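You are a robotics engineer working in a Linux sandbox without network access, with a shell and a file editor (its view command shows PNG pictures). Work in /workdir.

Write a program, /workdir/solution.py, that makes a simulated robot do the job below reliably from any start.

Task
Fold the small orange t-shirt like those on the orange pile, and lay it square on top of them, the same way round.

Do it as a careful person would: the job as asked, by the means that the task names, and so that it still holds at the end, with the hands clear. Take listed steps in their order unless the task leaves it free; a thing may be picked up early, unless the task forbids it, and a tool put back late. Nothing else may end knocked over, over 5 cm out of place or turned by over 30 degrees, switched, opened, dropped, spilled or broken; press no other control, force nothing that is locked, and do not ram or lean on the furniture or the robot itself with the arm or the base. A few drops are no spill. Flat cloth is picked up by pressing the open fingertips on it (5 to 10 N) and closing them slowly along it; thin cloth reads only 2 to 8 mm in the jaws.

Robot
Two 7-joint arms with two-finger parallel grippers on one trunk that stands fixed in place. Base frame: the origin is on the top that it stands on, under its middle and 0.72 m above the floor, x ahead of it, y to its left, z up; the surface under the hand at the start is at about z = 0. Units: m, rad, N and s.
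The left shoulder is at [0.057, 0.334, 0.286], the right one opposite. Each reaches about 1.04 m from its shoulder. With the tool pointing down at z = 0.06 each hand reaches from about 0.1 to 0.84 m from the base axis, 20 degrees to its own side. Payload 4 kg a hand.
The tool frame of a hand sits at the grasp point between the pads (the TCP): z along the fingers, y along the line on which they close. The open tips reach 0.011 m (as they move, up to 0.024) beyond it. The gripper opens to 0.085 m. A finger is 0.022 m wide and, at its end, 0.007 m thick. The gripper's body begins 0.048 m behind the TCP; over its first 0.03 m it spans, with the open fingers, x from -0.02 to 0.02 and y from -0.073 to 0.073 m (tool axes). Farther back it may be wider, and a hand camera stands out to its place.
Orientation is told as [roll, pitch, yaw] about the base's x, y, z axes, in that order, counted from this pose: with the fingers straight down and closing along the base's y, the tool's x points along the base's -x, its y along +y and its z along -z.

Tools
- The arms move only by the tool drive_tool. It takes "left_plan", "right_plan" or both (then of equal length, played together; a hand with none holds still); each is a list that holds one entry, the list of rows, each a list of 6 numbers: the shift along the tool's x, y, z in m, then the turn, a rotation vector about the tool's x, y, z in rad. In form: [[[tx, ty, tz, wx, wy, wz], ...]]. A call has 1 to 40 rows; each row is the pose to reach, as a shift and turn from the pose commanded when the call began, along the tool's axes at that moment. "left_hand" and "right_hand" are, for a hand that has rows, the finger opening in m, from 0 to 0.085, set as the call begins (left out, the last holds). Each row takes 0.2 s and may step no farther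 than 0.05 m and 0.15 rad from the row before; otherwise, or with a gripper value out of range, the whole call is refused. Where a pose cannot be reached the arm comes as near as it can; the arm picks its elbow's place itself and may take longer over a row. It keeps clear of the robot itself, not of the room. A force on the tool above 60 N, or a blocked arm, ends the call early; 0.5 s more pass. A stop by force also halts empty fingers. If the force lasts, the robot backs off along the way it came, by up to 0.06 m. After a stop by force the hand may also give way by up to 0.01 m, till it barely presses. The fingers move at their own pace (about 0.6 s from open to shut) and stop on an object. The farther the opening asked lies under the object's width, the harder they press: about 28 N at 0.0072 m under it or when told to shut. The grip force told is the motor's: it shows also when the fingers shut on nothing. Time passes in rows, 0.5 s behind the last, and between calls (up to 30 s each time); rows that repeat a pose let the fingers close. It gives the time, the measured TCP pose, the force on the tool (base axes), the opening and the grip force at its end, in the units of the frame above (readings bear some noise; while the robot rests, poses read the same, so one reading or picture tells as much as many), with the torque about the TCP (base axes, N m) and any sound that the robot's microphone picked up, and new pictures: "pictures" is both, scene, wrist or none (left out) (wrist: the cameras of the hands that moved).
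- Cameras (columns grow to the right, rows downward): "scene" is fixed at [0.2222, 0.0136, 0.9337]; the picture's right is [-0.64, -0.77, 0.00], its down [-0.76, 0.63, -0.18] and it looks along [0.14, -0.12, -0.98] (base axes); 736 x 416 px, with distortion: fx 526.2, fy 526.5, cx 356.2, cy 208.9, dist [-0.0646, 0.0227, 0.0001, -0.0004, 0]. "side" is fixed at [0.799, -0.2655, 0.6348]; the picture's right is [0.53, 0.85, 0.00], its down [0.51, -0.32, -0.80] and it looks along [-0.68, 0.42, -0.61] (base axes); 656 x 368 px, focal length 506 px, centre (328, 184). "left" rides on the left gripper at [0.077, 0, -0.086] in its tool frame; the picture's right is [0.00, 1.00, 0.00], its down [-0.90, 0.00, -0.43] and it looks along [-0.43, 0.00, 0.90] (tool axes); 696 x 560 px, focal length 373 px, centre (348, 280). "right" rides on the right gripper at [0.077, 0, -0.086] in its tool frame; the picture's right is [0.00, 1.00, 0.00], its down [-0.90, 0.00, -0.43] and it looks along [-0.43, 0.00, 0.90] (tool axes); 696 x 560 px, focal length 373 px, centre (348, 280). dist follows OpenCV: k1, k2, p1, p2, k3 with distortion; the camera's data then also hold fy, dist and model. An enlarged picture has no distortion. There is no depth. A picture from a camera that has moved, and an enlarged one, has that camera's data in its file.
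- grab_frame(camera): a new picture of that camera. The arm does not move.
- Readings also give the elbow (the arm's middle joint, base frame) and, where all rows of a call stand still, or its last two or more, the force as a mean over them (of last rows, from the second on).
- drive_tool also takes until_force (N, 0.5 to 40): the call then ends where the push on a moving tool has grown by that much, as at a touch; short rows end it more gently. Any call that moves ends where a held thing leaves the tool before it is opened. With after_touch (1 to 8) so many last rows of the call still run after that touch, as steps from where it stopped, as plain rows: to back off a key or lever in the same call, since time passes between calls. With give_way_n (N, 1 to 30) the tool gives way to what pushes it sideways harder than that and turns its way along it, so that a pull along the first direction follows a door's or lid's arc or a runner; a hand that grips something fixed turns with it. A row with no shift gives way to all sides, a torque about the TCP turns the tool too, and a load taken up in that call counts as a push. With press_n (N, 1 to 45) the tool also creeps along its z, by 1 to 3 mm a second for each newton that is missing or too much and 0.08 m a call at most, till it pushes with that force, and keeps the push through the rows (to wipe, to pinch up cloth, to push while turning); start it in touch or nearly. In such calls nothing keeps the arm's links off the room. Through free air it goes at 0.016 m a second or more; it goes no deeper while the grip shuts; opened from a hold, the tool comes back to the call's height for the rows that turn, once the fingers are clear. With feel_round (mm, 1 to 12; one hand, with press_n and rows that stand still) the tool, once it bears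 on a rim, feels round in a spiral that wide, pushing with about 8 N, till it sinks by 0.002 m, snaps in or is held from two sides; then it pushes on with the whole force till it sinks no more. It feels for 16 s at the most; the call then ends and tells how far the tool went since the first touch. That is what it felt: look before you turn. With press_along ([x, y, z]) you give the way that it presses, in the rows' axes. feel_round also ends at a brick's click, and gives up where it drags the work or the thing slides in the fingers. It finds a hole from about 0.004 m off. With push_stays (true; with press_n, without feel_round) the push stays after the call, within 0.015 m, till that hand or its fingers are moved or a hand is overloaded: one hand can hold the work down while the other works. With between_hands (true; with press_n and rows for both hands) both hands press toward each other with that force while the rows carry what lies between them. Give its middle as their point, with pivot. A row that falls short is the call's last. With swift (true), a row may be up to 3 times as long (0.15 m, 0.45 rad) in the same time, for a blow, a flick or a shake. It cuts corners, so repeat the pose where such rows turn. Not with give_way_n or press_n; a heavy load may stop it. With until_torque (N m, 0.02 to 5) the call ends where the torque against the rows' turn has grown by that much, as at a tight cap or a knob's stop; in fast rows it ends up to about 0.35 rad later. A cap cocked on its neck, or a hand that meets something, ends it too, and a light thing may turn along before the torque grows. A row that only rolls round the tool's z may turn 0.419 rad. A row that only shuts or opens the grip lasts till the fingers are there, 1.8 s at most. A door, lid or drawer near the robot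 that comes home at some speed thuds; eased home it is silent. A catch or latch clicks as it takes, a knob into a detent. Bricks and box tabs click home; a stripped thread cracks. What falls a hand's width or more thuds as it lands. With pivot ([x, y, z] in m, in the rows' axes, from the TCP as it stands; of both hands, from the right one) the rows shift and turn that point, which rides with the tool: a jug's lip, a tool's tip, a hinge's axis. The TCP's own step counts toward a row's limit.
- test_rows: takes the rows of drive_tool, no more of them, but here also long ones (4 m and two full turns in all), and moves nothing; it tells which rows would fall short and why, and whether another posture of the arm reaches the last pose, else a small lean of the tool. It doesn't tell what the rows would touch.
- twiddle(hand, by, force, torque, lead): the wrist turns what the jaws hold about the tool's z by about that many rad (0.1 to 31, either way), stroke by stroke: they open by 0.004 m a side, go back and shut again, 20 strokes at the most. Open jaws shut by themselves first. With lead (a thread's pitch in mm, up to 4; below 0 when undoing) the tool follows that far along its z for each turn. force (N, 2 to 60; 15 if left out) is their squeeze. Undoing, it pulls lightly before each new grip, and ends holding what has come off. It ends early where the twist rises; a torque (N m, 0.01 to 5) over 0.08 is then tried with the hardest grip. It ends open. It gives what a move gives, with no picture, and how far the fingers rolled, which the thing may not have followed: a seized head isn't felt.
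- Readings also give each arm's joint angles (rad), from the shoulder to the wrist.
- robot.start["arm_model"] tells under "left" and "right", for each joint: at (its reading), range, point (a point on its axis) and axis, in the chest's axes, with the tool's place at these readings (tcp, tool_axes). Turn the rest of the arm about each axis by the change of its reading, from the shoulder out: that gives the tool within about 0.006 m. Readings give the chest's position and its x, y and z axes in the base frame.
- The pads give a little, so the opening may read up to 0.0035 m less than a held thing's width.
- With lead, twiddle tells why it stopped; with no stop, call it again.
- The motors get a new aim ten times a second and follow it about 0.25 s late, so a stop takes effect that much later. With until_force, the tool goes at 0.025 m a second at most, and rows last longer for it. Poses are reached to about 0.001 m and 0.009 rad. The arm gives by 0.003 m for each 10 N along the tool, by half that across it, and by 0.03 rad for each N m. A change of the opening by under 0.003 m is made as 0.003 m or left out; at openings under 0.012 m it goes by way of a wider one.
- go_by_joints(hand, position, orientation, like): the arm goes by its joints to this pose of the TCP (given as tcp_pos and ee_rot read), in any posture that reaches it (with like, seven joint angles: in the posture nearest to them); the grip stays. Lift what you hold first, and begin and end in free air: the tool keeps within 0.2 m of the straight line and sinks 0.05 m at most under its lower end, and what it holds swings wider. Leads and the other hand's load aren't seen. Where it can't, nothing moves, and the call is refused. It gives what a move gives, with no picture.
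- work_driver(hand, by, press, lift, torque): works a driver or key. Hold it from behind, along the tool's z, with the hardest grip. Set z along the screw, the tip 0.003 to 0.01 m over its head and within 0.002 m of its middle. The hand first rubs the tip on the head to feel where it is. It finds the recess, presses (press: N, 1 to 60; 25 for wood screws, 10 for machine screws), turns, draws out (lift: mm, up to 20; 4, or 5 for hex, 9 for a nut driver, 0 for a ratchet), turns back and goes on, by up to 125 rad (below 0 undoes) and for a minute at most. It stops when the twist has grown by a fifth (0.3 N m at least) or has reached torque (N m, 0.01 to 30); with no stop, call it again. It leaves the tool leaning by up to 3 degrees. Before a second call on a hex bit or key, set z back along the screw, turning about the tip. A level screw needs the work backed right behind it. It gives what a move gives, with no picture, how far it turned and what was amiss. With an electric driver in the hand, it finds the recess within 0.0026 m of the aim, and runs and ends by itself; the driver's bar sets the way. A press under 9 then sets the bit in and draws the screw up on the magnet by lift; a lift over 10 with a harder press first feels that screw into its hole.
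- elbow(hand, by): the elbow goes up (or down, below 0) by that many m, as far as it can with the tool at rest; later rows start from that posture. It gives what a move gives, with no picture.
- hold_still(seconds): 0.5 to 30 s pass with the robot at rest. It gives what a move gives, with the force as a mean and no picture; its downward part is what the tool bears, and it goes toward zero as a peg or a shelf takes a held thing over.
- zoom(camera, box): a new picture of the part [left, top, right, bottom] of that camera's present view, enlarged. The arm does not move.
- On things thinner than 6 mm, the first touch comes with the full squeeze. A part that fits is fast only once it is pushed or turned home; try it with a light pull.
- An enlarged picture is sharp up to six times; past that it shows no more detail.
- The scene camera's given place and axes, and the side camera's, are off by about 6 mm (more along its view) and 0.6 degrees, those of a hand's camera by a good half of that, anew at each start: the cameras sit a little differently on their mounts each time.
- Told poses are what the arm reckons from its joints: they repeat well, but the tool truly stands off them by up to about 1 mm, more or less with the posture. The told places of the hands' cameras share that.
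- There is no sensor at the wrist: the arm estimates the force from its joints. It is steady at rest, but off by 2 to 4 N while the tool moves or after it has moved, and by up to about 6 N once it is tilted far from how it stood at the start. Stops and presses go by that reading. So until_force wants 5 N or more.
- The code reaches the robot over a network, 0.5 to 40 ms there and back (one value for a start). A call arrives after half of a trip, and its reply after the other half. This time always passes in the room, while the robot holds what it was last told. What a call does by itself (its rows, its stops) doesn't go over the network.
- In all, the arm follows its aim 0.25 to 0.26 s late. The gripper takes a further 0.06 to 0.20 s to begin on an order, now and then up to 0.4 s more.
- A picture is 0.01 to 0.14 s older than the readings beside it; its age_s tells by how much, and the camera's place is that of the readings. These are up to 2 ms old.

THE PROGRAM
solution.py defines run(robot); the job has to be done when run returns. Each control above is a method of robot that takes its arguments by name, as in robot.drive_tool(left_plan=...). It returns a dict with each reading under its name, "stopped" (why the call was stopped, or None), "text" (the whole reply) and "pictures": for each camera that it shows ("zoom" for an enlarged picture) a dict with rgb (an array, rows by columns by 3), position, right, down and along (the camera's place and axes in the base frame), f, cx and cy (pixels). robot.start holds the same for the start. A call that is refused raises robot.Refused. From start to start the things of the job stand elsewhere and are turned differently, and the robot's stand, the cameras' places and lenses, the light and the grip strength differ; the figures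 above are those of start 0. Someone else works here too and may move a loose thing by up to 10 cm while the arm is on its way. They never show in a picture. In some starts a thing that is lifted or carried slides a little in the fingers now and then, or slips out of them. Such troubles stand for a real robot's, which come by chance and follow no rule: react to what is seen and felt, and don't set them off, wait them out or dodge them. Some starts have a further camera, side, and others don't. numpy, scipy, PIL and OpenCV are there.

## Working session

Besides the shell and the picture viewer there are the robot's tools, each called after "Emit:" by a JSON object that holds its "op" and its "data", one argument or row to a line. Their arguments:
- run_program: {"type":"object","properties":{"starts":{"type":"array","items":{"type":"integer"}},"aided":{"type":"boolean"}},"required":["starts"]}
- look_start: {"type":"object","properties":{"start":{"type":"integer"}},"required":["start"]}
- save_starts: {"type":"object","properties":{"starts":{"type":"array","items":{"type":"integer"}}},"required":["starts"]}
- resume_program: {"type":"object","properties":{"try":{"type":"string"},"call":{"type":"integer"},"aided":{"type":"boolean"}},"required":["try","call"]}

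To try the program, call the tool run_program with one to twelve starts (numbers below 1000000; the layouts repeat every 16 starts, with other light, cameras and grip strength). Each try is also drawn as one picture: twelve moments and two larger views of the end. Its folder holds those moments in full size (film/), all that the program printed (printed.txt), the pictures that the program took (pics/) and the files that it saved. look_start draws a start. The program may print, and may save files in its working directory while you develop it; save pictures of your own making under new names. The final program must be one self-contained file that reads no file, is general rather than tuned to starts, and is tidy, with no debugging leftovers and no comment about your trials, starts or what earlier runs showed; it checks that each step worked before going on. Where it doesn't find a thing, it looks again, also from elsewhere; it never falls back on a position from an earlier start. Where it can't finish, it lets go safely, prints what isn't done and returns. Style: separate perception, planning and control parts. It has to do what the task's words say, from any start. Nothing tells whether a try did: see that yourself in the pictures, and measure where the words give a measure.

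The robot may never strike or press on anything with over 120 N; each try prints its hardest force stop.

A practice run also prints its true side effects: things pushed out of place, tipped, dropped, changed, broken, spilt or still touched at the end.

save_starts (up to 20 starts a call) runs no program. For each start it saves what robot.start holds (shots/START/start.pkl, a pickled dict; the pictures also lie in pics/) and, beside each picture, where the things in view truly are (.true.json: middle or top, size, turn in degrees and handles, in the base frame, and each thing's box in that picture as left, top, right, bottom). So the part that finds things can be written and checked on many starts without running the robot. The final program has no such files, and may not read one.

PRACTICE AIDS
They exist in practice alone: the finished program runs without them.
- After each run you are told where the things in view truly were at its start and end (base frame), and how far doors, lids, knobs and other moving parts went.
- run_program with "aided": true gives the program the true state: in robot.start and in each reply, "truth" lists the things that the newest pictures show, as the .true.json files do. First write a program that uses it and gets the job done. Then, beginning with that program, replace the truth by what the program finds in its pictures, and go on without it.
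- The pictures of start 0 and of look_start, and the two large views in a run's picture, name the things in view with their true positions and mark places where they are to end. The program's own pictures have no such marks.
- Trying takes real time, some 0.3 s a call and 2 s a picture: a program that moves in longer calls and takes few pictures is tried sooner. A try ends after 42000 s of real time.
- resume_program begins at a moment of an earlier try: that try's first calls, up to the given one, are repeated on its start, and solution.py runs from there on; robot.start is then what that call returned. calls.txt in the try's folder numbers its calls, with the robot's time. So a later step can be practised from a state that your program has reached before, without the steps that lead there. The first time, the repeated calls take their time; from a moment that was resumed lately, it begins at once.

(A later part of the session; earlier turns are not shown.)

```bash
cd /workdir; cd dev; export OMP_NUM_THREADS=1 OPENBLAS_NUM_THREADS=1; cat t63.py; python t63.py 018 1023 1022 1026 1003 1025 1011 1015 1018 1005 1008 1017
```

```text
"""t63.py batch starts: hem and neck through the transfer"""
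from t37 import *
mm=lambda v:np.round(1000*np.asarray(v)).astype(int).tolist()
def small(T): return [t for t in T if 'small' in t['name']][0]
for n in sys.argv[2:]:
    d=f'../runs/{sys.argv[1]}_start{n}'
    for k,s,S,before,after,pics in transfers(d):
        if not after: continue
        b=Box(Shape(s['outline']),s['angle']); m=small(s['truth']); loc=lambda F,p:mm(np.r_[F.local(np.array(p)[:2]),p[2]])
        print(n,'packet len',mm(b.length),'hem',[loc(b.frame,p) for p in m['own_corners'][:2]],'neck',loc(b.frame,m['neck']),'top',mm(m['top_z']))
        F,t=pile_frame(after['truth'],before['box'][1])
        for e in s['calls']:
            r=e['r']; T=[t for t in r.get('truth') or [] if 'small' in t['name']]
            if T and e['pics'] and r['left_width']<.02 and e['name']=='drive_tool':
                m=T[0]; print('    tips',[loc(F,np.array(r[h+'_tcp_pos'])-[0,0,TIP]) for h in HANDS][0],'w',mm([r[h+'_width']*10 for h in HANDS]),'hem',[loc(F,p) for p in m['own_corners'][:2]],'neck',loc(F,m['neck']),'mid',loc(F,m['centre']))
        m=small(after['truth']); print('    end hem',[loc(F,p) for p in m['own_corners'][:2]],'neck',loc(F,m['neck']),'mid',loc(F,m['centre']),'top',mm(m['top_z']))
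1023 packet len 233 hem [[2, 52, 14], [6, 39, 13]] neck [6, 19, 2] top 41
    tips [-52, -146, 317] w [55, 61] hem [[3, -125, 156], [-83, -132, 139]] neck [-17, -197, 122] mid [-7, -147, 232]
    tips [-55, 77, 69] w [55, 61] hem [[22, -59, 56], [-74, -76, 46]] neck [-10, -111, 43] mid [-5, 5, 57]
    end hem [[22, -60, 55], [-75, -76, 46]] neck [-10, -112, 43] mid [-5, 7, 56] top 78
1022 packet len 217 hem [[-56, 20, 15], [11, 26, 4]] neck [9, 14, 2] top 46
    tips [-76, -166, 298] w [68, 65] hem [[67, -146, 120], [-45, -168, 120]] neck [-18, -182, 95] mid [-2, -165, 214]
    tips [-71, 71, 65] w [68, 65] hem [[77, -74, 45], [-50, -85, 53]] neck [-18, -113, 42] mid [-1, 1, 57]
    end hem [[76, -75, 44], [-51, -86, 53]] neck [-18, -114, 42] mid [-2, 2, 55] top 80
1026 packet len 219 hem [[-12, 16, 4], [9, 14, 5]] neck [8, 12, 2] top 37
    tips [-57, -165, 305] w [72, 68] hem [[13, -156, 125], [-28, -151, 123]] neck [-15, -203, 107] mid [-4, -165, 221]
    tips [-55, 78, 71] w [72, 68] hem [[32, -83, 49], [-22, -85, 49]] neck [-3, -106, 43] mid [1, 7, 57]
    end hem [[32, -83, 49], [-22, -85, 49]] neck [-3, -106, 43] mid [1, 9, 55] top 75
1003 packet len 219 hem [[-49, 18, 6], [11, 19, 4]] neck [13, 13, 2] top 37
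    tips [-62, -197, 307] w [67, 60] hem [[77, -183, 123], [-39, -200, 119]] neck [-25, -216, 109] mid [2, -195, 222]
    tips [-63, 72, 72] w [67, 60] hem [[97, -81, 49], [-31, -95, 53]] neck [-19, -109, 44] mid [6, 3, 56]
    end hem [[97, -81, 49], [-31, -95, 53]] neck [-19, -110, 44] mid [7, 5, 54] top 78
1025 packet len 235 hem [[-14, 52, 6], [23, 49, 13]] neck [12, 7, 2] top 37
    tips [-60, -143, 316] w [43, 60] hem [[63, -123, 141], [-58, -112, 146]] neck [-9, -157, 92] mid [1, -137, 221]
    tips [-62, 83, 65] w [43, 56] hem [[78, -56, 51], [-61, -56, 52]] neck [1, -120, 34] mid [3, 5, 56]
    end hem [[78, -57, 51], [-61, -57, 51]] neck [1, -120, 32] mid [3, 6, 55] top 80
1011 packet len 219 hem [[-8, 22, 4], [39, 43, 13]] neck [4, 13, 2] top 43
    tips [-58, -162, 310] w [65, 72] hem [[21, -143, 135], [-40, -143, 139]] neck [-4, -184, 109] mid [-7, -157, 228]
    tips [-60, 77, 75] w [65, 72] hem [[31, -70, 47], [-37, -65, 49]] neck [-1, -105, 43] mid [-6, 11, 58]
    end hem [[31, -70, 47], [-37, -65, 48]] neck [-1, -106, 43] mid [-5, 14, 55] top 77
1015 packet len 230 hem [[-32, 33, 20], [39, 39, 6]] neck [5, 9, 2] top 47
    tips [-68, -173, 317] w [48, 56] hem [[55, -151, 148], [-25, -162, 134]] neck [-12, -172, 105] mid [4, -172, 228]
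    tips [-64, 82, 72] w [48, 56] hem [[67, -58, 46], [-17, -80, 43]] neck [-10, -119, 43] mid [8, 6, 57]
    end hem [[67, -58, 46], [-17, -80, 43]] neck [-11, -120, 43] mid [7, 8, 56] top 79
1018 packet len 227 hem [[15, 50, 13], [43, 50, 20]] neck [10, 15, 2] top 42
    tips [-65, -189, 306] w [81, 64] hem [[58, -171, 140], [-44, -173, 145]] neck [-9, -213, 94] mid [2, -189, 226]
    tips [-61, 88, 64] w [81, 64] hem [[72, -51, 43], [-47, -39, 50]] neck [-6, -111, 43] mid [3, 19, 56]
    end hem [[72, -50, 43], [-47, -38, 49]] neck [-1, -107, 43] mid [4, 23, 55] top 83
1005 packet len 225 hem [[-16, 23, 14], [20, 36, 5]] neck [3, 9, 3] top 39
    tips [-65, -170, 308] w [51, 36] hem [[25, -160, 128], [-56, -149, 124]] neck [-8, -185, 98] mid [-4, -168, 222]
    tips [-65, 80, 67] w [51, 36] hem [[45, -74, 61], [-60, -82, 50]] neck [-6, -113, 44] mid [-2, 7, 56]
    end hem [[45, -74, 61], [-60, -82, 50]] neck [-6, -114, 44] mid [-2, 9, 55] top 77
1008 packet len 228 hem [[-19, 37, 5], [44, 60, 11]] neck [5, 7, 2] top 45
    tips [-67, -172, 306] w [76, 69] hem [[63, -140, 139], [-26, -162, 143]] neck [-13, -177, 94] mid [2, -165, 221]
    tips [-62, 76, 61] w [76, 69] hem [[71, -65, 52], [-21, -62, 53]] neck [-1, -120, 37] mid [4, 4, 55]
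    end hem [[70, -65, 52], [-21, -63, 53]] neck [3, -119, 38] mid [5, 7, 54] top 78
1017 packet len 224 hem [[-21, 46, 5], [32, 38, 7]] neck [-6, 14, 2] top 40
    tips [-64, -197, 305] w [60, 65] hem [[14, -183, 138], [-47, -174, 140]] neck [11, -239, 100] mid [0, -199, 220]
    tips [-67, 78, 65] w [60, 65] hem [[24, -71, 55], [-53, -55, 59]] neck [14, -113, 42] mid [0, 5, 57]
    end hem [[24, -72, 54], [-53, -56, 58]] neck [15, -114, 43] mid [1, 6, 56] top 79
```

```bash
cd /workdir/dev; cat s4_plan.py s5_act.py
```

```text
# =========================================================================== planning: laying the shirt out

BODY = np.vstack([RIM[::5], [p for p in disc(0.35, 0.04) + [0, LENGTH / 2] if FLAT.distance(p) < -0.015]])
# The way down on which hanging cloth stays taut: the way still to go and the height, as shares of its length,
# and the share of the drag still to come.
DESCENT = ((1.0, 1.04, 1.0), (0.83, 0.94, 0.88), (0.65, 0.81, 0.7), (0.42, 0.63, 0.42), (0.13, 0.31, 0.18),
           (0.02, 0.09, 0.06), (0.0, 0.0, 0.0))
SHOULDERS = np.array([[-0.14, 0.052], [0.14, 0.052]])
FRONT = 0.22         # how far ahead the hands keep where they carry cloth past the robot
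LET_GO = 0.012       # the fingertips' height over the cloth's bed when they open


class Hold:
    """Where to pinch the shirt, and the room that it takes when laid from there. `ends` and `cover` are given in
    the frame of the lay, whose y runs from the hands to the cloth's tail. `pattern` is that frame on the pattern,
    where that is known; `final` tells that the shirt should come to lie flat on its face; `outward` is the direction
    of the corner that a single hand takes; `seat` is the height at which the spots lie."""

    def __init__(self, kind, spots, span, cover, drop, drag, pattern=None, final=False, cost=0.0, outward=None, seat=0.0):
        self.kind, self.spots, self.cover, self.drop, self.drag = kind, np.array(spots), cover, drop, drag
        self.pattern, self.final, self.cost, self.outward, self.seat = pattern, final, cost, outward, seat
        self.ends = np.array([[-span / 2, 0], [span / 2, 0]])[:len(spots)]

    @classmethod
    def by_pattern(cls, kind, spots, points, final):
        if left_of(points[1] - points[0]) @ (FLAT.middle - points[0]) < 0:
            spots, points = spots[::-1], points[::-1]
        frame = Frame(points.mean(0), angle_of(points[1] - points[0]))
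        cover, span = frame.local(BODY), max(norm(spots[1] - spots[0]), norm(points[1] - points[0]))
        drooping = excess(SHOULDERS[1, 0], np.abs(points[:, 0])).sum()
        return cls(kind, spots, span, cover, cover[:, 1].max(), 0.05, frame, final, 60 * drooping)

    @classmethod
    def by_tip(cls, spot, outward, seat=0.0):
        return cls("tip", [spot], 0.0, trapezium(0.1, 0.26, 0.47), 0.5, 0.15, outward=outward, seat=seat)

    @classmethod
    def by_ends(cls, spots):
        span = norm(spots[1] - spots[0])
        drop = np.interp(span, (0.34, 0.46), (0.42, 0.33))
        return cls("ends", spots, span, trapezium(span + 0.06, 0.25, drop - 0.02), drop, 0.12)


def trapezium(near_width, far_width, length):
    return np.array([(across * np.interp(y, (0, length), (near_width, far_width)), y)
                     for across in np.linspace(-0.5, 0.5, 9) for y in np.linspace(-0.03, length, 11)])


def final_holds(kind, part, face_up):
    """The holds from which the shirt is laid on its face."""
    return [Hold.by_pattern(kind, spots, points * (MIRROR if face_up else 1), True) for spots, points in part.handles]


def passing_holds(kind, part):
    """Holds from which the shirt is laid either side up, to be taken by its shoulders next."""
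    return [Hold.by_pattern(kind, spots, points * side, False) for spots, points in part.handles for side in (1, MIRROR)]


def blind_holds(shape, last_ends, hangs):
    """Holds at corners of a shirt whose lie is not understood, best first. It is hung by one corner and laid, which
    brings another corner to its far end; once both ends are true corners, it is taken by the two. `hangs` tells how
    often in a row it has hung by one corner."""
    tips = [(point - 0.014 * outward, outward, sharp) for point, outward, sharp in shape.tips()]
    held = lambda spot: any(norm(spot - end) < 0.06 for end in last_ends)
    found = []
    for spot, outward, sharp in tips:
        far = norm(spot - (last_ends[0] if hangs else shape.middle))
        found.append((sharp + 0.7 * far - 0.2 * held(spot), [Hold.by_tip(spot, outward)]))
    least_span, least_sharp = (0.43, 0.66) if hangs == 1 else (0.35, 0.62)
    for (a, _, sharp_a), (b, _, sharp_b) in itertools.combinations(tips if hangs else [], 2):
        if norm(a - b) > least_span and min(sharp_a, sharp_b) > least_sharp:
            found.append((sharp_a + sharp_b + 1.5 * norm(a - b), [Hold.by_ends([a, b]), Hold.by_ends([b, a])]))
    return [holds for _, holds in sorted(found, key=lambda choice: -choice[0])]


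def taut_descent(drop, drag, comb=0.0):
    """The way down for cloth that hangs this far: (way still to go, height over its bed). The open fingers then go
    on by `comb`, to smooth the pleat that they held."""
    return [(way * drop + pull * drag, height * drop) for way, height, pull in DESCENT] + [(-comb, 0.0)]


def carry_routes(hands, spots, ends, tail, descent, middle, lines=None, seat=0.0, bed=0.0, lean=(0.0, 0.0)):
    """Routes that lift cloth by these spots till it hangs free, and lay it down with the hands ending at `ends`
    and the cloth behind them in the direction `tail`. `lines` are a single hand's yaw before and after."""
    order = np.array([1 if hand == "left" else -1 for hand in hands]) * (len(hands) - 1)
    if lines is None:
        lines = [wrap(angle_of(order @ pair) - np.pi / 2) + np.pi / 2 for pair in (spots, ends)]
    spans = norm(spots[0] - spots[-1]), norm(ends[0] - ends[-1])
    start, end, drop = spots.mean(0), ends.mean(0), descent[0][1]
    lifted, hung = start + 0.7 * (middle - start), end + tail * descent[0][0]
    stations = [(start, seat, 0.0), (start + 0.25 * (middle - start), seat + 0.35 * drop, 0.0), (lifted, seat + drop, 0.0)]
    count = max(2, int(np.ceil(abs(lines[1] - lines[0]) / 0.5)))
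    stations += [(lifted + share * (hung - lifted), drop + max(seat, bed) + 0.04, share)
                 for share in np.arange(1, count + 1) / count]
    stations += [(end + tail * way, bed + LET_GO + height, 1.0) for way, height in descent]
    routes = {hand: [] for hand in hands}
    for centre, z, share in stations:
        line, span = np.interp(share, (0, 1), lines), np.interp(share, (0, 1), spans)
        tips = centre + np.outer(order, span / 2 * heading(line))
        if 0 < share < 1:
            tips[:, 0] += min(0.12, max(excess(FRONT, tips[:, 0]) * (np.abs(tips[:, 1]) < 0.48)))
        for hand, tip in zip(hands, tips):
            routes[hand].append(Way(tip, z, line, lean))
    return routes


def free_origins(table):
    origins = MAP[::10, ::10].reshape(-1, 2)
    return origins[table.room(origins) > 0.015].astype(float)


def cramped(table, points):
    """A rough cost of pinching so near to the table's edge or to other things."""
    return (excess(0.035, table.room(points)) ** 2 + excess(0.055, table.clearance(points)) ** 2) / 0.014 ** 2


def hemmed_in(table, points):
    """A milder cost that keeps the hands well away from both where there is room."""
    return 0.5 * excess(0.12, table.room(points)) + 30 * excess(0.085, table.clearance(points))


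def overlap(table, points):
    """A rough cost of cloth coming to lie at these points."""
    return np.clip(1 - table.room(points) / 0.03, 0, 2.5) ** 2


def blocked(planner, points):
    """A rough cost of the robot standing where cloth should lie."""
    return (excess(0.005, planner.beside_robot(points).min(0)) / 0.012) ** 2


def shoulder_cost(planner, spots, joints):
    """What it would cost to lift the shirt by these spots, with the hands either way round."""
    plans = [planner.plan({hand: route[:2] for hand, route in carry_routes(
        hands, spots, spots, np.zeros(2), taut_descent(0.38, 0.0), spots.mean(0)).items()}, joints, EASY)
        for hands in itertools.permutations(HANDS)]
    return sum(0.4 * plan.cost if plan else 5.0 for plan in plans) + 10 * (not any(plans))


def lay_candidates(hold, middle, planner, joints, sites):
    """Places on the table for the shirt, with the routes that lay it there. A final lay goes to one of the sites."""
    table, far = planner.table, hold.cover[hold.cover[:, 1] > 0.8 * hold.drop]
    if hold.final:
        places = [(site.frame.angle + hold.pattern.angle, site.frame.place([hold.pattern.origin]), site.cost) for site in sites]
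    else:
        places = [(angle, free_origins(table), 0.0) for angle in np.arange(24) * np.pi / 12]
    found = []
    for angle, origins, cost in places:
        turn = Frame((0, 0), angle)
        placed = lambda points: origins + turn.place(points)[:, None]
        ends, hung = placed(hold.ends), placed(hold.ends + [0, hold.drop + hold.drag])
        cost = cost + 0.02 * overlap(table, placed(far + [0, hold.drag])).sum(0)
        cost += hold.cost + (cramped(table, ends) + hemmed_in(table, ends)).sum(0)
        if not hold.final:
            cost += 0.1 * overlap(table, placed(hold.cover)).sum(0) + blocked(planner, placed(hold.cover))
        if hold.pattern is None:
            reach = np.minimum(*[planner.strain(hand, placed(far[::3])) for hand in HANDS])
            cost += np.minimum(6, reach + 0.3 * cramped(table, placed(far[::3]))).mean(0)
        elif not hold.final:
            shoulders = placed(hold.pattern.local(SHOULDERS))
            cost += (cramped(table, shoulders).sum(0) + 0.3 * overlap(table, placed(hold.pattern.local(COLLAR_RIM[::8]))).sum(0)
                     + sum(np.minimum(5, planner.pair_strain(*pair)) for pair in (shoulders, shoulders[::-1])))
        for hands in itertools.permutations(HANDS, len(hold.spots)):
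            if len(hands) == 1:
                total = cost + sum(weight * planner.strain(hands[0], points[0])
                                   for weight, points in ((1, hold.spots), (1, ends), (0.5, hung)))
                lines = [(angle_of(hold.outward), angle_of(hold.outward) + wrap(angle + spin - angle_of(hold.outward)))
                         for spin in (np.pi / 2, np.pi)]
            else:
                left, right = hands.index("left"), hands.index("right")
                total = cost + sum(weight * planner.pair_strain(points[left], points[right])
                                   for weight, points in ((1, hold.spots), (1, ends), (0.5, hung)))
                lines = [None]
            i, sequel = np.argmin(total), None
            if hold.pattern is not None and not hold.final:
                sequel = partial(shoulder_cost, planner, shoulders[:, i], joints)
            for line in lines:
                routes = carry_routes(hands, hold.spots, ends[:, i], turn.axes[1], taut_descent(hold.drop, hold.drag),
                                      middle, line, hold.seat)
                spin = routes[hands[0]][-1].yaw - routes[hands[0]][0].yaw
                found.append(Candidate(total[i] + 0.1 * (len(hands) * spin) ** 2, routes, sequel))
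    return found


# =========================================================================== planning: folding

SLEEVE, SIDE_HEM = np.array([0.225, 0.103]), np.array([HALF_WIDTH - 0.008, LENGTH - 0.016])
SIDES = np.array([[-1.0, 0.0], [1.0, 0.0]])
# The way over a fold on which the cloth stays taut without being dragged: the distance before the crease and the
# height, as shares of the flap's length. The fingers open before the last of these.
ARC = ((0.85, 0.22), (0.6, 0.5), (0.15, 0.75), (-0.2, 0.7), (-0.6, 0.36), (-0.88, 0.08), (-1.0, 0.0), (-1.0, 0.3))
CREEP = 0.027        # how much of a flap's length the pinch and the crease take up
SECOND_CREEP = 0.009  # the same for the side that is folded last
TUCK = 0.016         # and how much more for a sleeve that has hung down and lies tucked in
LAY_CREEP = 0.02     # how much farther than the fingers the pinched cloth comes to lie
HEM_SHORT, PACKET_DRAG = 0.07, 0.07      # how much shorter than the packet its hem's layer hangs, and how far it trails
HEM_MARGIN = 0.015   # how far from its sides the strip is taken by the hem
PACKET_MARGIN = 0.03  # and the packet by its fold

Site = namedtuple("Site", "cost frame")


class Folder:
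    """Plans the folds that give the shirt the size of those on the pile, and the move onto it. The shirt is folded
    narrower at its hem, which spreads when the packet hangs."""

    def __init__(self, planner, pile, joints):
        self.planner, self.pile, self.joints = planner, pile, joints
        self.creases = pile.box.width / 2 + np.array([0.004, -0.008])     # from the middle, at the sleeve and the hem
        self.width, self.length = self.creases.sum(), pile.box.length - 0.003

    def fold(self, spots, landings, bed):
        """Takes edges up at these spots and over to where they are to land."""
        routes = []
        for spot, landing in zip(spots, landings):
            half, yaw = (spot - landing) / 2, angle_of(spot - landing) + np.pi / 2
            routes.append([Way(spot, 0.0, yaw)] + [
                Way(landing + half * (1 + way), (bed + LET_GO) * min(1, 1.5 - way) + height * norm(half), yaw, step=0.035)
                for way, height in ARC])
        return self.planner.best([Candidate(0.1 * sum(map(self.planner.strain, hands, spots)), dict(zip(hands, routes)))
                                  for hands in itertools.permutations(HANDS)], self.joints, TIGHT)

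    def side(self, frame, points, creases, creep=CREEP):
        """Folds the side with these points in, along a line that passes them this far from the shirt's middle.
        A sleeve that lies at the table's edge is taken farther in."""
        points, side = points.copy(), np.sign(points[0, 0])
        inward = np.outer(np.arange(0.0, excess(abs(points[0, 0]), 0.19) + 0.001, 0.005), [-side, 0.0])
        points[0] += inward[np.argmin(cramped(self.planner.table, frame.place(points[0] + inward)) + 40 * norm(inward))]
        landings = np.column_stack([side * (2 * creases + creep) - points[:, 0], points[:, 1]])
        return self.fold(frame.place(points), frame.place(landings), 0.003)

    def side_of(self, shape, frame, side, tucked, first_crease=None):
        """Folds a side in by its sleeve and its hem corner; the second one at an even distance from the first."""
        points = np.array([sleeve_end(shape, frame, side) - [0.011 * side, 0],
                           frame.local(corner_spot(shape, frame, SIDE_HEM * [side, 1])[0])])
        tuck = np.array([TUCK * tucked, 0.0])
        if first_crease is None:
            return self.side(frame, points, self.creases, CREEP + tuck)
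        off = np.polyval(first_crease, points[:, 1]) - self.creases
        return self.side(frame, points, self.creases - np.clip(0.7 * off, -0.008, 0.008), SECOND_CREEP + tuck)

    def hem(self, frame, points):
        """Folds the strip's lower half up by these points of its hem."""
        spots = points - [0, THIN.inset]
        landings = spots * [1, -1] + [0, 2 * self.length + CREEP]
        return self.fold(frame.place(spots), frame.place(landings), 0.008)

    def transfer(self, frame, length, points):
        """Takes the packet by these points of its fold, or a little farther apart, and lays it face up on the pile.
        The way down is that for the hem's layer, which is the shorter one and comes to lie underneath."""
< truncated lines 253-477 >
...Refused):
            self.let_go(plan.pinch)
            raise
        if not self.drive({hand: [self.at[hand]] * 2 + ways for hand, ways in plan.retreat.items()}, LOOSE):
            self.let_go(plan.pinch)


LAY_OUT, FOLD_SIDE, FOLD_HEM, TRANSFER = "lay it out", "fold a side in", "fold the hem up", "lay it on the pile"
# A planned step: its name, its plan, and the kind of hold or the side that it takes.
Step = namedtuple("Step", "name plan detail", defaults=[None])


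class Job:
    """Looks, picks the next step from what is seen, and has the hands take it."""
    STEPS = 45
    SEARCH = [(0.35, 0.0), (0.35, 0.4), (0.35, -0.4), (0.6, 0.2), (0.6, -0.2), (0.12, 0.18), (0.12, -0.18),
              (0.1, 0.6), (0.1, -0.6)]
    SHIFTS = np.array([(0.0, 0.0), (0.04, 0.04), (-0.04, -0.04)])        # for more looks at the pile

    def __init__(self, robot):
        self.table = TableTop()
        self.planner = Planner(robot.start, self.table)
        self.hands = Hands(robot, self.planner)
        self.pile = None
        self.sites = []              # the places at which the shirt can be folded
        self.angle = None            # how the shirt is turned, from the first fold on
        self.folded = []             # the sides that have been folded in since it lay flat
        self.misses = 0              # how often in a row the hands have failed to take a step
        self.expected = None         # points that the shirt is expected to cover
        self.last_ends = []          # where the hands last let go
        self.holds = []              # the kinds of hold by which it has been laid out
        self.refused = 0             # how often it lay flat, but not well enough to be folded
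        self.on_pile = False         # whether it has been laid on the pile, or has fallen there
        self.doubted = False         # whether the last step was given up on a closer look
        self.leads = []
        for camera in sorted(robot.start["pictures"], key=lambda name: (name in HANDS, name == "scene")):
            labels = from_above([self.hands.view(camera)], 0.02)
            self.table.update(labels)
            self.leads += [patch for patch in patches_on(labels) if norm(patch.shape.middle) < 0.85]

    # ----------------------------------------------------------------------- looking

    def spots_to_search(self, liking):
        spots = []
        for spot in [patch.shape.middle for patch in sorted(self.leads, key=liking)] + list(np.array(self.SEARCH)):
            if all(norm(spot - other) > 0.1 for other in spots):
                spots.append(spot)
        return spots

    def measure_pile(self, spot):
        hand, view = self.hands.look(spot + disc(0.17, 0.04), 0.3)
        return Pile([view, self.hands.look_beside(hand)], spot)

    def find_pile(self):
        spots = self.spots_to_search(lambda patch: (patch.print_at is None, -patch.shape.area))
        spots = (list(self.pile.box.middle + self.SHIFTS) if self.pile else []) + spots
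        for _ in range(len(spots) + 3):
            if not spots:
                break
            try:
                pile = self.measure_pile(spots.pop(0))
            except Setback:
                continue
            if pile.top < 0.018:         # a single shirt
                continue
            if pile.seen.whole and pile.box:
                if self.pile and norm(pile.box.middle - self.pile.box.middle) > 0.03:
                    self.sites = []
                self.pile = pile
                return
            spots.insert(0 if not pile.seen.whole else len(spots), pile.seen.shape.middle)
        raise Setback("the pile was not found")

    def survey(self, wanted):
        """The shirt as seen from above, with more looks while a part of it is out of sight; or None."""
        views, patch = [], None
        while len(views) < 3 and (not views or (patch and not patch.whole)):
            height = np.clip(0.9 * np.ptp(wanted, axis=0).max(), 0.32, 0.46)
            views.insert(0, self.hands.look(wanted, height, [view.position for view in views])[1])
            if np.mean(views[0].labels_at(self.pile.box.inside[None], self.pile.top) == TABLE) > 0.05:
                self.find_pile()
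            labels = from_above(views, pile=self.pile)
            patch = next((patch for patch in patches_on(labels) if patch.shape.area > 0.012), None)
            if patch and not patch.whole:
                wanted = (patch.cut[::4, None] + disc(0.06, 0.04)).reshape(-1, 2)
                if len(views) == 1:
                    wanted = np.vstack([wanted[::3], evenly(patch.shape.outline, 0.02)])
        if self.angle is None:
            self.table.update(labels, patch)
        return patch

    def find_shirt(self):
        spots = [spot for spot in self.spots_to_search(lambda patch: -patch.shape.area)
                 if self.pile.box.beyond(spot) > 0.02]
        for wanted in [self.expected] * (self.expected is not None) + [spot + disc(0.26, 0.05) for spot in spots]:
            patch = self.survey(wanted)
            if patch:
                self.expected = patch.shape.middle + disc(0.26, 0.05)
                return patch
        self.on_pile = True
        raise Setback("the shirt was not found on the table")

    def still_there(self, plan, patch, views):
        """Whether the hovering hands see the cloth where the survey saw it."""
        steps = np.arange(-0.06, 0.06, 0.003)
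        for hand, view in views.items():
            points = plan.pinch[hand].tip[:2] + np.stack(np.meshgrid(steps, steps), -1)
            labels, inside = view.labels_at(points, 0.004), patch.shape.distance(points)
            missing, extra = (labels == TABLE) & (inside < -0.012), (labels == CLOTH) & (inside > 0.016)
            if np.mean(missing | (extra & (self.pile.box.beyond(points) > 0.03))) > 0.06:
                return False
        return True

    def lies_square(self, stack):
        """Whether the top shirt of this stack lies square on the pile that was measured before."""
        pile = self.pile.box
        top = Box(stack.seen.shape, pile.frame.angle)
        aside, along = pile.frame.local(stack.print_at) - pile.frame.local(self.pile.print_at) - [0, PRINT_SHIFT]
        overhang, turn = pile.beyond(top.rim()).max(), abs(wrap(top.frame.angle - pile.frame.angle))
        print(f"on the pile: print off by {1000 * aside:.0f} and {1000 * along:.0f} mm, overhang {1000 * overhang:.0f} mm, "
              f"sticking out {1000 * top.sticks_out:.0f} mm, turned {np.degrees(turn):.0f} degrees")
        return (stack.top > self.pile.top + 0.012 and abs(aside) < 0.018 and abs(along) < 0.025 and overhang < 0.025
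                and top.sticks_out < 0.018 and turn < 0.14)

    # ----------------------------------------------------------------------- deciding

    @property
    def folder(self):
        return Folder(self.planner, self.pile, self.hands.joints)

    @property
    def tucked(self):
        """Whether the sleeves hung down when the shirt was last laid out."""
        return self.holds[-1:] == ["hem"]

    def next_fold(self, patch):
        """The step that follows the folds made so far, or None if the shirt does not lie as they should leave it."""
        shape, folder = patch.shape, self.folder
        box = Box(shape, self.angle)
        if patch.print_at is not None or self.misses > 4 or not self.folded:
            return None
        if len(self.folded) > 1 and box.filled > 0.8 and box.sticks_out < 0.025:
            self.angle, wider = box.frame.angle, box.width - self.pile.box.width
            if abs(box.length - LENGTH) < 0.04 and -0.018 < wider < 0.025:
                return Step(FOLD_HEM, folder.hem(box.frame, end_points(shape, box, HEM_MARGIN)))
            if abs(box.length - folder.length) < 0.022 and -0.012 < wider < 0.032:
                self.find_pile()
                return Step(TRANSFER, self.folder.transfer(box.frame, box.length, end_points(shape, box, PACKET_MARGIN)))
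        side = self.folded[0]
        frame, crease = half_folded(shape, self.angle, side, folder.width / 2) or (None, None)
        if frame and len(self.folded) < 3:
            self.angle = frame.angle
            return Step(FOLD_SIDE, folder.side_of(shape, frame, -side, self.tucked, crease), -side)
        return None

    def first_fold(self, patch, parts):
        """The fold of one side if the shirt lies flat on its face where it can be folded, else None.
        Each time that it is laid out anew for a small fault, a little more is let pass."""
        frame, misfit = body_frame(patch.shape, parts)
        if misfit > 0.025 or patch.print_at is not None:
            return None
        lenience, folder = min(self.refused, 3), self.folder
        steps = [Step(FOLD_SIDE, folder.side_of(patch.shape, frame, side, self.tucked), side) for side in (1, -1)]
        self.sites = self.sites or folder.sites()
        fair = min([site.cost for site in self.sites], default=np.inf) + 12 + 6 * lenience
        if misfit > 0.013 + 0.004 * lenience or not all(step.plan for step in steps) or self.misses > 3 \
                or folder.cost(frame, SNUG + 1 + lenience) >= fair:
            self.refused += 1
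            return None
        self.angle, self.refused, self.folded = frame.angle, 0, []
        return max(steps, key=lambda step: step.plan.cost)

    def in_a_row(self, kind):
        return len(list(itertools.takewhile(kind.__eq__, reversed(self.holds))))

    def lay_step(self, choices, middle):
        """The step for the first of these choices of holds that the arms can carry out."""
        for holds in choices:
            if holds[0].final and not self.sites:
                self.sites = self.folder.sites()
            candidates = [candidate for hold in holds
                          for candidate in lay_candidates(hold, middle, self.planner, self.hands.joints, self.sites)]
            plan = self.planner.best(candidates, self.hands.joints, EASY if holds[0].pattern is None else SNUG)
            if plan:
                return Step(LAY_OUT, plan, holds[0].kind)
        raise Setback("no hold on the shirt is within reach")

    def next_lay(self, patch, collar, hem):
        """The best way to lift the shirt and lay it out again. The shoulders leave the sleeves smoothest, but a flat
        shirt is turned over by its hem, since its collar would flop back."""
        area, face_up, known = patch.shape.area, patch.print_at is not None, []
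        if collar.score > np.interp(area, (0.055, 0.065, 0.088, 0.1), (1.0, 0.85, 0.5, 0.34)):
            known.append((collar.score + 0.4 - 0.3 * self.in_a_row("collar") - 0.7 * (face_up and area > 0.115), "collar", collar))
        if hem.score > np.interp(area, (0.06, 0.09), (0.8, 0.58)):
            known.append((hem.score - 0.2 * self.in_a_row("hem"), "hem", hem))
        known = sorted((choice for choice in known if choice[0] > 0.2), key=lambda choice: -choice[0])
        if all(kind in ("collar", "hem") for kind in ([None] * 7 + self.holds)[-7:]):
            known = []
        choices = [final_holds(kind, part, face_up) for _, kind, part in known]
        choices += [passing_holds(kind, part) for _, kind, part in known]
        return self.lay_step(choices + blind_holds(patch.shape, self.last_ends, self.in_a_row("tip"))[:6], patch.shape.middle)

    def next_step(self, patch):
        if self.angle is not None:
            step = self.next_fold(patch)
            if step and step.plan:
                return step
            self.angle, self.holds = None, []
        parts = find_collar(patch.shape), find_hem(patch.shape)
        return self.first_fold(patch, parts) or self.next_lay(patch, *parts)

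    # ----------------------------------------------------------------------- doing

    def carry_out(self, step):
        """Takes the planned step, and notes where the shirt should lie after it."""
        name, plan, detail = step
        if self.misses > 2:
            plan.grip = plan.grip._replace(least=THIN.least)
        if name == LAY_OUT:
            self.holds.append(detail)
        self.hands.carry_out(plan)
        self.misses = 0
        self.last_ends, self.on_pile = [way.tip[:2] for way in plan.release.values()], name == TRANSFER
        start, end = (np.mean([way.tip[:2] for way in ways.values()], 0) for ways in (plan.pinch, plan.release))
        if name == LAY_OUT:
            hung = np.mean([route[-len(DESCENT)].tip[:2] for route in plan.carry.values()], 0)
            self.expected = end + 0.36 * (hung - end) + disc(0.28, 0.05)
        elif name == FOLD_SIDE:
            self.folded.append(detail)
        elif name == FOLD_HEM:
            self.expected = end + 0.17 * (start - end) + disc(0.17, 0.04)

    def work_on_table(self):
        patch = self.find_shirt()
        step = self.next_step(patch)
        print(step.name)
        self.misses += 1
        views = self.hands.hover(step.plan)
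        self.doubted = not self.doubted and not self.still_there(step.plan, patch, views)
        if self.doubted:
            raise Setback("the shirt has been moved")
        self.carry_out(step)

    def look_at_stack(self):
        """The pile with the shirt on it, or None if no print shows there."""
        for shift in self.SHIFTS:
            try:
                return self.measure_pile(self.pile.box.middle + shift)
            except Setback as trouble:
                print("setback:", trouble)
        return None

    def take_off_pile(self, stack):
        """Lifts the shirt off the pile by a spot well inside the pile's edges."""
        print("take it off the pile")
        box, self.angle, self.holds = self.pile.box, None, []
        spot = box.middle if stack is None else box.middle + np.clip(stack.seen.shape.middle - box.middle, -0.03, 0.03)
        seat = self.pile.top + 0.006 - 0.003 * min(self.misses, 2)
        step = self.lay_step([[Hold.by_tip(spot, axis, seat)] for axis in box.frame.axes], box.middle)
        self.misses += 1
        self.on_pile = self.misses < 4
        self.hands.hover(step.plan)
        self.carry_out(step)

    def step(self):
        """Takes one step; tells whether the job is done."""
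        if self.pile is None:
            self.find_pile()
        if not self.on_pile:
            self.work_on_table()
            return False
        stack = self.look_at_stack()
        if stack and self.lies_square(stack):
            return True
        self.take_off_pile(stack)
        return False

    def run(self):
        for _ in range(self.STEPS):
            try:
                if self.step():
                    return True
            except (Setback, self.hands.robot.Refused) as trouble:
                print("setback:", trouble)
                self.sites = []
        return False


def run(robot):
    job = Job(robot)
    if not job.run():
        print("not done: the shirt does not lie folded on the pile")
```

```bash
cd /workdir/dev; sed -n 250,300p s4_plan.py; sed -n 1,190p s5_act.py
```

```text
    def transfer(self, frame, length, points):
        """Takes the packet by these points of its fold, or a little farther apart, and lays it face up on the pile.
        The way down is that for the hem's layer, which is the shorter one and comes to lie underneath."""
        box, descent, candidates = self.pile.box, taut_descent(length - HEM_SHORT, PACKET_DRAG, 0.022), []
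        descent.insert(0, (descent[0][0] + 0.02, length - 0.012))
        for hands, wider in itertools.product(itertools.permutations(HANDS), (0.0, 0.01)):
            spots = points + SIDES * wider - [0, THICK.inset]
            ends = box.frame.place(spots * MIRROR + [0, (box.length - length) / 2 - LAY_CREEP])
            candidates.append(Candidate(150 * wider, carry_routes(
                hands, frame.place(spots), ends, -box.frame.axes[1], descent,
                frame.place([0, length / 2]), bed=self.pile.top + 0.02, lean=-THICK.tilt * frame.axes[1])))
        plan = self.planner.best(candidates, self.joints, TIGHT)
        if plan:
            plan.grip = THICK
        return plan

    def cost(self, frame, limit=SNUG):
        """What the folds and the move to the pile would cost the arms, for a shirt lying flat in this frame."""
        steps = [partial(self.side, frame, np.array([SLEEVE, SIDE_HEM]) * side, self.creases) for side in (1, MIRROR)]
        steps += [partial(self.hem, frame, SIDES * (self.creases[1] - HEM_MARGIN) + [0, LENGTH]),
                  partial(self.transfer, frame, self.length, SIDES * (self.width / 2 - PACKET_MARGIN) + [0, self.length])]
        cost = 0.0
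        for step in steps[::-1]:
            plan = step()
            if plan is None or plan.cost > limit:
                return np.inf
            cost += plan.cost
        return cost

    def sites(self):
        """The best places at which to lay the shirt flat for folding."""
        table, strain, origins = self.planner.table, self.planner.pair_strain, free_origins(self.planner.table)
        pairs = [np.array([SLEEVE - [0.02, 0], SIDE_HEM]) * side for side in (1, MIRROR)]
        pairs += [SIDES * (self.width / 2 - HEM_MARGIN) + [0, y] for y in (LENGTH, 2 * self.length + CREEP - LENGTH)]
        weights, rough = np.where(np.abs(BODY[:, 0]) > HALF_WIDTH + 0.02, 0.03, 0.12), []
        for angle in np.arange(48) * np.pi / 24:
            placed = lambda points: origins + Frame((0, 0), angle).place(points)[:, None]
            room = weights @ overlap(table, placed(BODY)) + 0.5 * cramped(table, placed(np.vstack(pairs))).sum(0)
            room += blocked(self.planner, placed(np.clip(RIM[::3], -0.2, [0.2, LENGTH])))
            cost = room + 0.3 * sum(np.minimum(strain(a, b), strain(b, a)) for a, b in map(placed, pairs))
            cost += 2 * np.cos(angle) ** 2 + 3 * excess(np.cos(angle - self.pile.box.frame.angle), 0.3)
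            for _ in range(3):
                i = np.argmin(cost)
                rough.append((cost[i], room[i], Frame(origins[i], angle)))
                cost = np.where(norm(origins - origins[i]) < 0.035, np.inf, cost)
        found = []
        for cost, room, frame in sorted(rough, key=lambda place: place[0])[:60]:
            if len(found) > 15 or (len(found) > 5 and cost > min(site.cost for site in found) + 3):
                break
            found += [site for site in [Site(room + self.cost(frame), frame)] if np.isfinite(site.cost)]
        return found


# =========================================================================== control

class Hands:
    """Moves the arms, takes the pictures and feels whether cloth is held."""

    def __init__(self, robot, planner):
        self.robot, self.planner, self.reading = robot, planner, robot.start
        self.at = {hand: self.measured(hand) for hand in HANDS}

    def measured(self, hand):
        axes = Rotation.from_euler("xyz", self.reading[hand + "_ee_rot"]).as_matrix() @ TOOL_DOWN
        return Way.of_tool(np.array(self.reading[hand + "_tcp_pos"]), axes)

    @property
    def joints(self):
        return {hand: np.array(self.reading[hand + "_joint angles"]) for hand in HANDS}

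    def holds(self, hands, least=THIN.least):
        return all(least < self.reading[hand + "_width"] < 0.025 for hand in hands)

    def view(self, camera):
        balls = self.planner.balls(self.joints, {hand: self.reading[hand + "_width"] for hand in HANDS})
        return View(self.reading["pictures"][camera], *balls)

    def send(self, rows, opening, **options):
        """One call with these rows; gives how far the hands then are from each of them."""
        for hand, ways in rows.items():
            tcp, axes = tool_poses([self.at[hand]] + ways)
            turns = Rotation.from_matrix(axes[0].T @ axes[1:]).as_rotvec()
            options[hand + "_plan"] = [np.hstack([(tcp[1:] - tcp[0]) @ axes[0], turns]).tolist()]
            if opening is not None:
                options[hand + "_hand"] = opening
        self.reading = self.robot.drive_tool(**options)
        now = {hand: self.measured(hand) for hand in rows}
        return np.max([[norm(way.tip - now[hand].tip) + 0.15 * abs(wrap(way.yaw - now[hand].yaw))
                        + 0.15 * norm(way.lean - now[hand].lean) for way in ways] for hand, ways in rows.items()], 0)

    def play(self, rows, opening=None, patience=0, **options):
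        """Plays rows for one or both hands, and tells how many of them were reached. `patience` is how often to go
        on from a row that has fallen a little short."""
        count, done = len(next(iter(rows.values()))), 0
        while done < count:
            lead = in_rows({hand: [self.at[hand], ways[done]] for hand, ways in rows.items()})
            batch = {hand: (lead[hand] + ways[done + 1:])[:40] for hand, ways in rows.items()}
            misses = self.send(batch, opening, **options)
            arrived = not self.reading["stopped"] and misses[-1] < 0.022
            reached = len(misses) - 1 if arrived else int(np.argmin(misses))
            for hand, ways in batch.items():
                goal, now = ways[reached], self.measured(hand)
                self.at[hand] = goal if arrived else now.but(yaw=goal.yaw + wrap(now.yaw - goal.yaw))
            done += max(0, reached + 1 - len(next(iter(lead.values()))))
            patience -= not arrived
            if not arrived and (patience < 0 or self.reading["stopped"] or misses[reached] > 0.035):
                return done
            done += 1
        return count

    def drive(self, routes, opening=None, **options):
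        rows = in_rows({hand: [self.at[hand]] + list(route) for hand, route in routes.items()})
        return self.play(rows, opening, **options) == len(next(iter(rows.values())))

    def by_joints(self, hand, way, posture):
        """Goes to a pose by the joints; tells whether the robot found a way."""
        if np.abs(posture - self.joints[hand]).max() < 0.02:
            return True
        (tcp,), (axes,) = tool_poses([way])
        try:
            self.reading = self.robot.go_by_joints(
                hand=hand, position=tcp.tolist(), like=posture.tolist(),
                orientation=Rotation.from_matrix(axes @ TOOL_DOWN).as_euler("xyz").tolist())
        except self.robot.Refused:
            return False
        self.at[hand] = self.measured(hand)
        if self.reading["stopped"] or norm(self.at[hand].tip - way.tip) > 0.01:
            raise Setback(f"the {hand} arm was stopped on its way")
        self.at[hand] = way
        return True

    def by_rows(self, hand, way, posture):
        return self.drive({hand: self.planner.glide(hand, self.at[hand], way, self.joints, posture)[0]}, patience=4)

    def jump(self, hand, way, posture):
        """Goes by the joints. Close to its own parts the robot finds no such way; the hand then goes by its place
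        at the side, and by rows where it must."""
        if self.by_joints(hand, way, posture):
            return
        aside = self.planner.parked(hand, self.joints)
        if not self.by_joints(hand, *aside):
            self.by_rows(hand, *aside)
        if self.by_joints(hand, way, posture):
            return
        back, like = self.planner.glide(hand, way, aside[0].but(yaw=way.yaw), {**self.joints, hand: posture}, posture)
        self.by_joints(hand, back[-1], like)
        if not self.by_rows(hand, way, posture):
            self.planner.barred[hand].append(way.tip)
            raise Setback(f"the {hand} arm found no way")

    def travel(self, goals):
        for move in self.planner.sequence(goals, self.joints):
            self.jump(*move)

    def look(self, wanted, height, not_from=()):
        """Looks at points of the table with the camera of one hand; gives that hand and its view."""
        hand, goals = self.planner.viewpoint(wanted, height, self.joints, not_from)
        self.travel(goals)
        self.drive({hand: [self.at[hand]]}, OPEN, pictures="wrist")
        return hand, self.view(hand)

    def look_beside(self, hand):
        """A second view from a little to the side, with the camera turned as before."""
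        here, arm = self.at[hand], self.planner.arms[hand]
        ways = [here.but(xy=here.tip[:2] + side * 0.13 * left_of(heading(here.yaw))) for side in (-1, 1)]
        cost = lambda way: arm.follow(self.joints[hand][None], in_rows({hand: [here, way]})[hand])[1][0]
        self.drive({hand: [min(ways, key=lambda way: cost(way) + self.planner.strain(hand, way.tip[:2]))]})
        self.drive({hand: [self.at[hand]]}, pictures="wrist")
        return self.view(hand)

    def hover(self, plan):
        """Brings the hands over the spots that they are to pinch; gives their views."""
        self.travel({hand: (plan.approach[hand], plan.postures[hand]) if hand in plan.approach
                     else self.planner.parked(hand, self.joints) for hand in HANDS})
        for hand, way in plan.over.items():
            self.at[hand] = self.at[hand].but(yaw=way.yaw + wrap(self.at[hand].yaw - way.yaw))
        if not self.drive({hand: [way] for hand, way in plan.over.items()}, plan.grip.bite, pictures="wrist"):
            raise Setback("the hands did not get over the cloth")
        return {hand: self.view(hand) for hand in plan.over}

    def pinch(self, spots, grip):
        """Presses the open fingertips on the cloth and closes them along it."""
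        bite = grip.bite
        depth = {hand: way.tip[2] + 0.001 + 0.009 * np.sin(norm(way.lean)) for hand, way in spots.items()}
        pressed = lambda hand: spots[hand].but(z=depth[hand] - fingertip_drop(bite), step=0.012)
        if not self.drive({hand: [way.but(z=way.tip[2] + 0.05), way.but(z=way.tip[2] + 0.02), pressed(hand)]
                           for hand, way in spots.items()}):
            raise Setback("the fingers did not get down to the cloth")
        for _ in range(4):
            light = [hand for hand in spots if self.reading[hand + "_wrist_force"][2] < 3.0]
            if light:
                depth.update({hand: depth[hand] - 0.002 for hand in light})
                self.drive({hand: [pressed(hand)] for hand in light})
        self.drive({hand: [way.but(z=depth[hand])] * 2 for hand, way in spots.items()}, 0.0)
        if not self.holds(spots, grip.least):
            raise Setback("the pinch caught too little cloth")

    def carry(self, routes):
        """Follows the routes with the cloth, and feels for it where it hangs and at the end. After a slip or a stop
        high up, it is brought back down the same way."""
        rows = in_rows({hand: [self.at[hand]] + route for hand, route in routes.items()})
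        heights = np.array([way.tip[2] for way in next(iter(rows.values()))])
        hung = np.flatnonzero(heights > heights.max() - 1e-6)[-1] + 1
        done = 0
        for stop in [hung, len(heights)] if heights.max() > 0.22 else [len(heights)]:
            done += self.play({hand: ways[done:stop] for hand, ways in rows.items()}, patience=8)
            held = self.holds(routes)
            if done == stop and held:
                continue
            if held and not self.reading["stopped"]:
                for hand, ways in rows.items():
                    self.planner.barred[hand].append(ways[done].tip)
            if done > 1 and heights[done - 1] > heights[-1] + 0.06:
                self.drive({hand: ways[done - 1::-1] for hand, ways in rows.items()}, patience=8)
            raise Setback("the arms did not get through" if held else "the cloth slipped from the fingers")

    def let_go(self, hands):
        """Opens the fingers a little and lifts them clear, from wherever they are."""
        for _ in range(3):
            if self.drive({hand: [self.at[hand]] * 2 + [self.at[hand].but(z=max(self.at[hand].tip[2], HOVER))]
                           for hand in hands}, LOOSE):
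                return

    def carry_out(self, plan):
        try:
            self.pinch(plan.pinch, plan.grip)
            self.carry(plan.carry)
        except (Setback, self.robot.Refused):
            self.let_go(plan.pinch)
            raise
        if not self.drive({hand: [self.at[hand]] * 2 + ways for hand, ways in plan.retreat.items()}, LOOSE):
            self.let_go(plan.pinch)


LAY_OUT, FOLD_SIDE, FOLD_HEM, TRANSFER = "lay it out", "fold a side in", "fold the hem up", "lay it on the pile"
# A planned step: its name, its plan, and the kind of hold or the side that it takes.
Step = namedtuple("Step", "name plan detail", defaults=[None])


class Job:
    """Looks, picks the next step from what is seen, and has the hands take it."""
```

```bash
cd /workdir/dev; export OMP_NUM_THREADS=1 OPENBLAS_NUM_THREADS=1; cat t53.py t54.py; cat sq.py tl.py; ls ../runs/018_start1026 ../runs/018_start1026/pics | head -80
```

```text
"""t53.py batch starts: sizes, measured and true"""
from t37 import *
mm=lambda v:np.round(1000*np.asarray(v)).astype(int).tolist()
def small(T): return [t for t in T if 'small' in t['name']][0]
def size(m):
    c=np.array(m['corners'])[:,:2]; return mm(sorted([norm(c[1]-c[0]),norm(c[2]-c[1])]))
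for n in sys.argv[2:]:
    d=f'../runs/{sys.argv[1]}_start{n}'
    for k,s,S,before,after,pics in transfers(d):
        if not after: continue
        b=Box(Shape(s['outline']),s['angle']); h=S[k-1]; st=Box(Shape(h['outline']),h['angle']) if h['angle'] is not None else b
        F,t=pile_frame(after['truth'],before['box'][1] if n!='1' else -np.pi/2); m=small(after['truth']); c=F.local(np.array(m['corners'])[:,:2])
        print(n,'pile',mm(before['box'][2:5]),'strip',mm([st.width,st.length]),size(small(h['truth'])),'packet',mm([b.width,b.length]),size(small(s['truth'])),'laid',size(m),'x',mm([c[:,0].min(),c[:,0].max()]),'y',mm([c[:,1].min(),c[:,1].max()]),'hem',mm(F.local(np.array(m['own_corners'])[:2,:2])),'neck',mm(F.local(m['neck'][:2])))
print(m)
"""t54.py batch starts: widths along strip, packet and stack"""
from t37 import *
mm=lambda v:np.round(1000*np.asarray(v)).astype(int).tolist()
def widths(sh,F,ys):
    xs=np.arange(-.15,.15,.001); out=[]
    for y in ys:
        i=np.flatnonzero(sh.distance(F.place(np.c_[xs,np.full(len(xs),y)]))<0); out.append(xs[i[-1]]-xs[i[0]] if len(i) else 0)
    return mm(out)
for n in sys.argv[2:]:
    d=f'../runs/{sys.argv[1]}_start{n}'
    for k,s,S,before,after,pics in transfers(d):
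        if not after: continue
        P=Shape(s['outline']); b=Box(P,s['angle']); h=S[k-1]; H=Shape(h['outline']); st=Box(H,h['angle']); A=Shape(after['outline']); B=Frame(*before['box'][:2]); a=Box(A,B.angle)
        print(n,'strip',widths(H,st.frame,(.06,.12,.22,.32,.40)),'packet',widths(P,b.frame,(.05,.12,.2)),'stack',widths(A,a.frame,(.05,.12,.2)),mm([a.width,a.length,a.sticks_out,after['top']-before['top']]),'pile',widths(Shape(before['outline']),B,(.05,.12,.2)),'shift',mm(B.local(after['print_at'])-B.local(before['print_at'])))
"""sq.py batch n:a-b ...: tiles of these steps"""
from show import *
ims=[]
for a in sys.argv[2:]:
    n,r=a.split(':'); lo,hi=map(int,r.split('-')); S,L=steps(f'../runs/{sys.argv[1]}_start{n}')
    for k in range(lo,min(hi+1,len(S))):
        s=S[k]; sh=Shape(s['outline']); c,h=find_collar(sh),find_hem(sh); f,m=body_frame(sh,(c,h))
        im=tile(s,f"{n}.{k} {s.get('short','').replace('fold ','').replace('the ','').replace('lay it ','')[:8]}{' !' if 'setback' in s else ''}",res=.0024)
        cv2.putText(im,f"c{c.score:.2f} h{h.score:.2f} m{min(m,1)*1000:.0f} A{sh.area*1000:.0f}{' P' if s['print_at'] is not None else ''}",(3,im.shape[0]-5),0,.45,(0,0,0),3); cv2.putText(im,f"c{c.score:.2f} h{h.score:.2f} m{min(m,1)*1000:.0f} A{sh.area*1000:.0f}{' P' if s['print_at'] is not None else ''}",(3,im.shape[0]-5),0,.45,(255,255,255),1); ims.append(im)
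grid(ims,6,'/workdir/m.png')
"""tl.py dir from to: timeline of calls"""
from show import *
d=sys.argv[1]; a,b=int(sys.argv[2]),int(sys.argv[3]); n=0
for e in load(d):
    if e['kind']=='call': n=e['n']
    if not a<=n<=b: continue
    if e['kind']=='call':
        r=e['r']; print(n,e['name'][:5],e['args'].get('hand') or [len(e['args'][k][0]) for k in ('left_plan','right_plan') if k in e['args']],round(r['time_s']),r['stopped'] or '',*[f"{h[0]} {np.round(r[h+'_tcp_pos'],3)} w{r[h+'_width']*1000:.0f}" for h in HANDS],*e['pics'])
    elif e['kind']=='refused': x=e['args']; print('  REFUSED',x.get('hand'),np.round(x.get('position',0),2),e['text'][:200])
    elif e['kind']=='setback': print('  SETBACK',e['text'])
    elif e['kind']=='plan': print('  PLAN',e['short'],round(e.get('cost',0),1))
    elif e['kind']=='pile': print('  PILE',round(e['top'],3),e['box'] and np.round(e['box'][2:],3))
../runs/018_start1026:
calls.txt
film
film.png
log.pkl
pics
printed.txt
solution.py

../runs/018_start1026/pics:
000_left.json
000_left.png
000_right.json
000_right.png
000_scene.json
000_scene.png
000_side.json
000_side.png
003_left.json
003_left.png
006_left.json
006_left.png
009_left.json
009_left.png
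013_right.json
013_right.png
017_right.json
017_right.png
017_scene.json
017_scene.png
018_right.json
018_right.png
018_scene.json
018_scene.png
023_left.json
023_left.png
027_right.json
027_right.png
031_right.json
031_right.png
031_scene.json
031_scene.png
032_right.json
032_right.png
032_scene.json
032_scene.png
037_left.json
037_left.png
040_left.json
040_left.png
046_left.json
046_left.png
046_right.json
046_right.png
049_left.json
049_left.png
049_right.json
049_right.png
049_scene.json
049_scene.png
050_left.json
050_left.png
050_right.json
050_right.png
050_scene.json
050_scene.png
055_left.json
055_left.png
059_left.json
059_left.png
059_right.json
059_right.png
063_left.json
063_left.png
063_right.json
063_right.png
063_scene.json
063_scene.png
064_left.json
064_left.png
```

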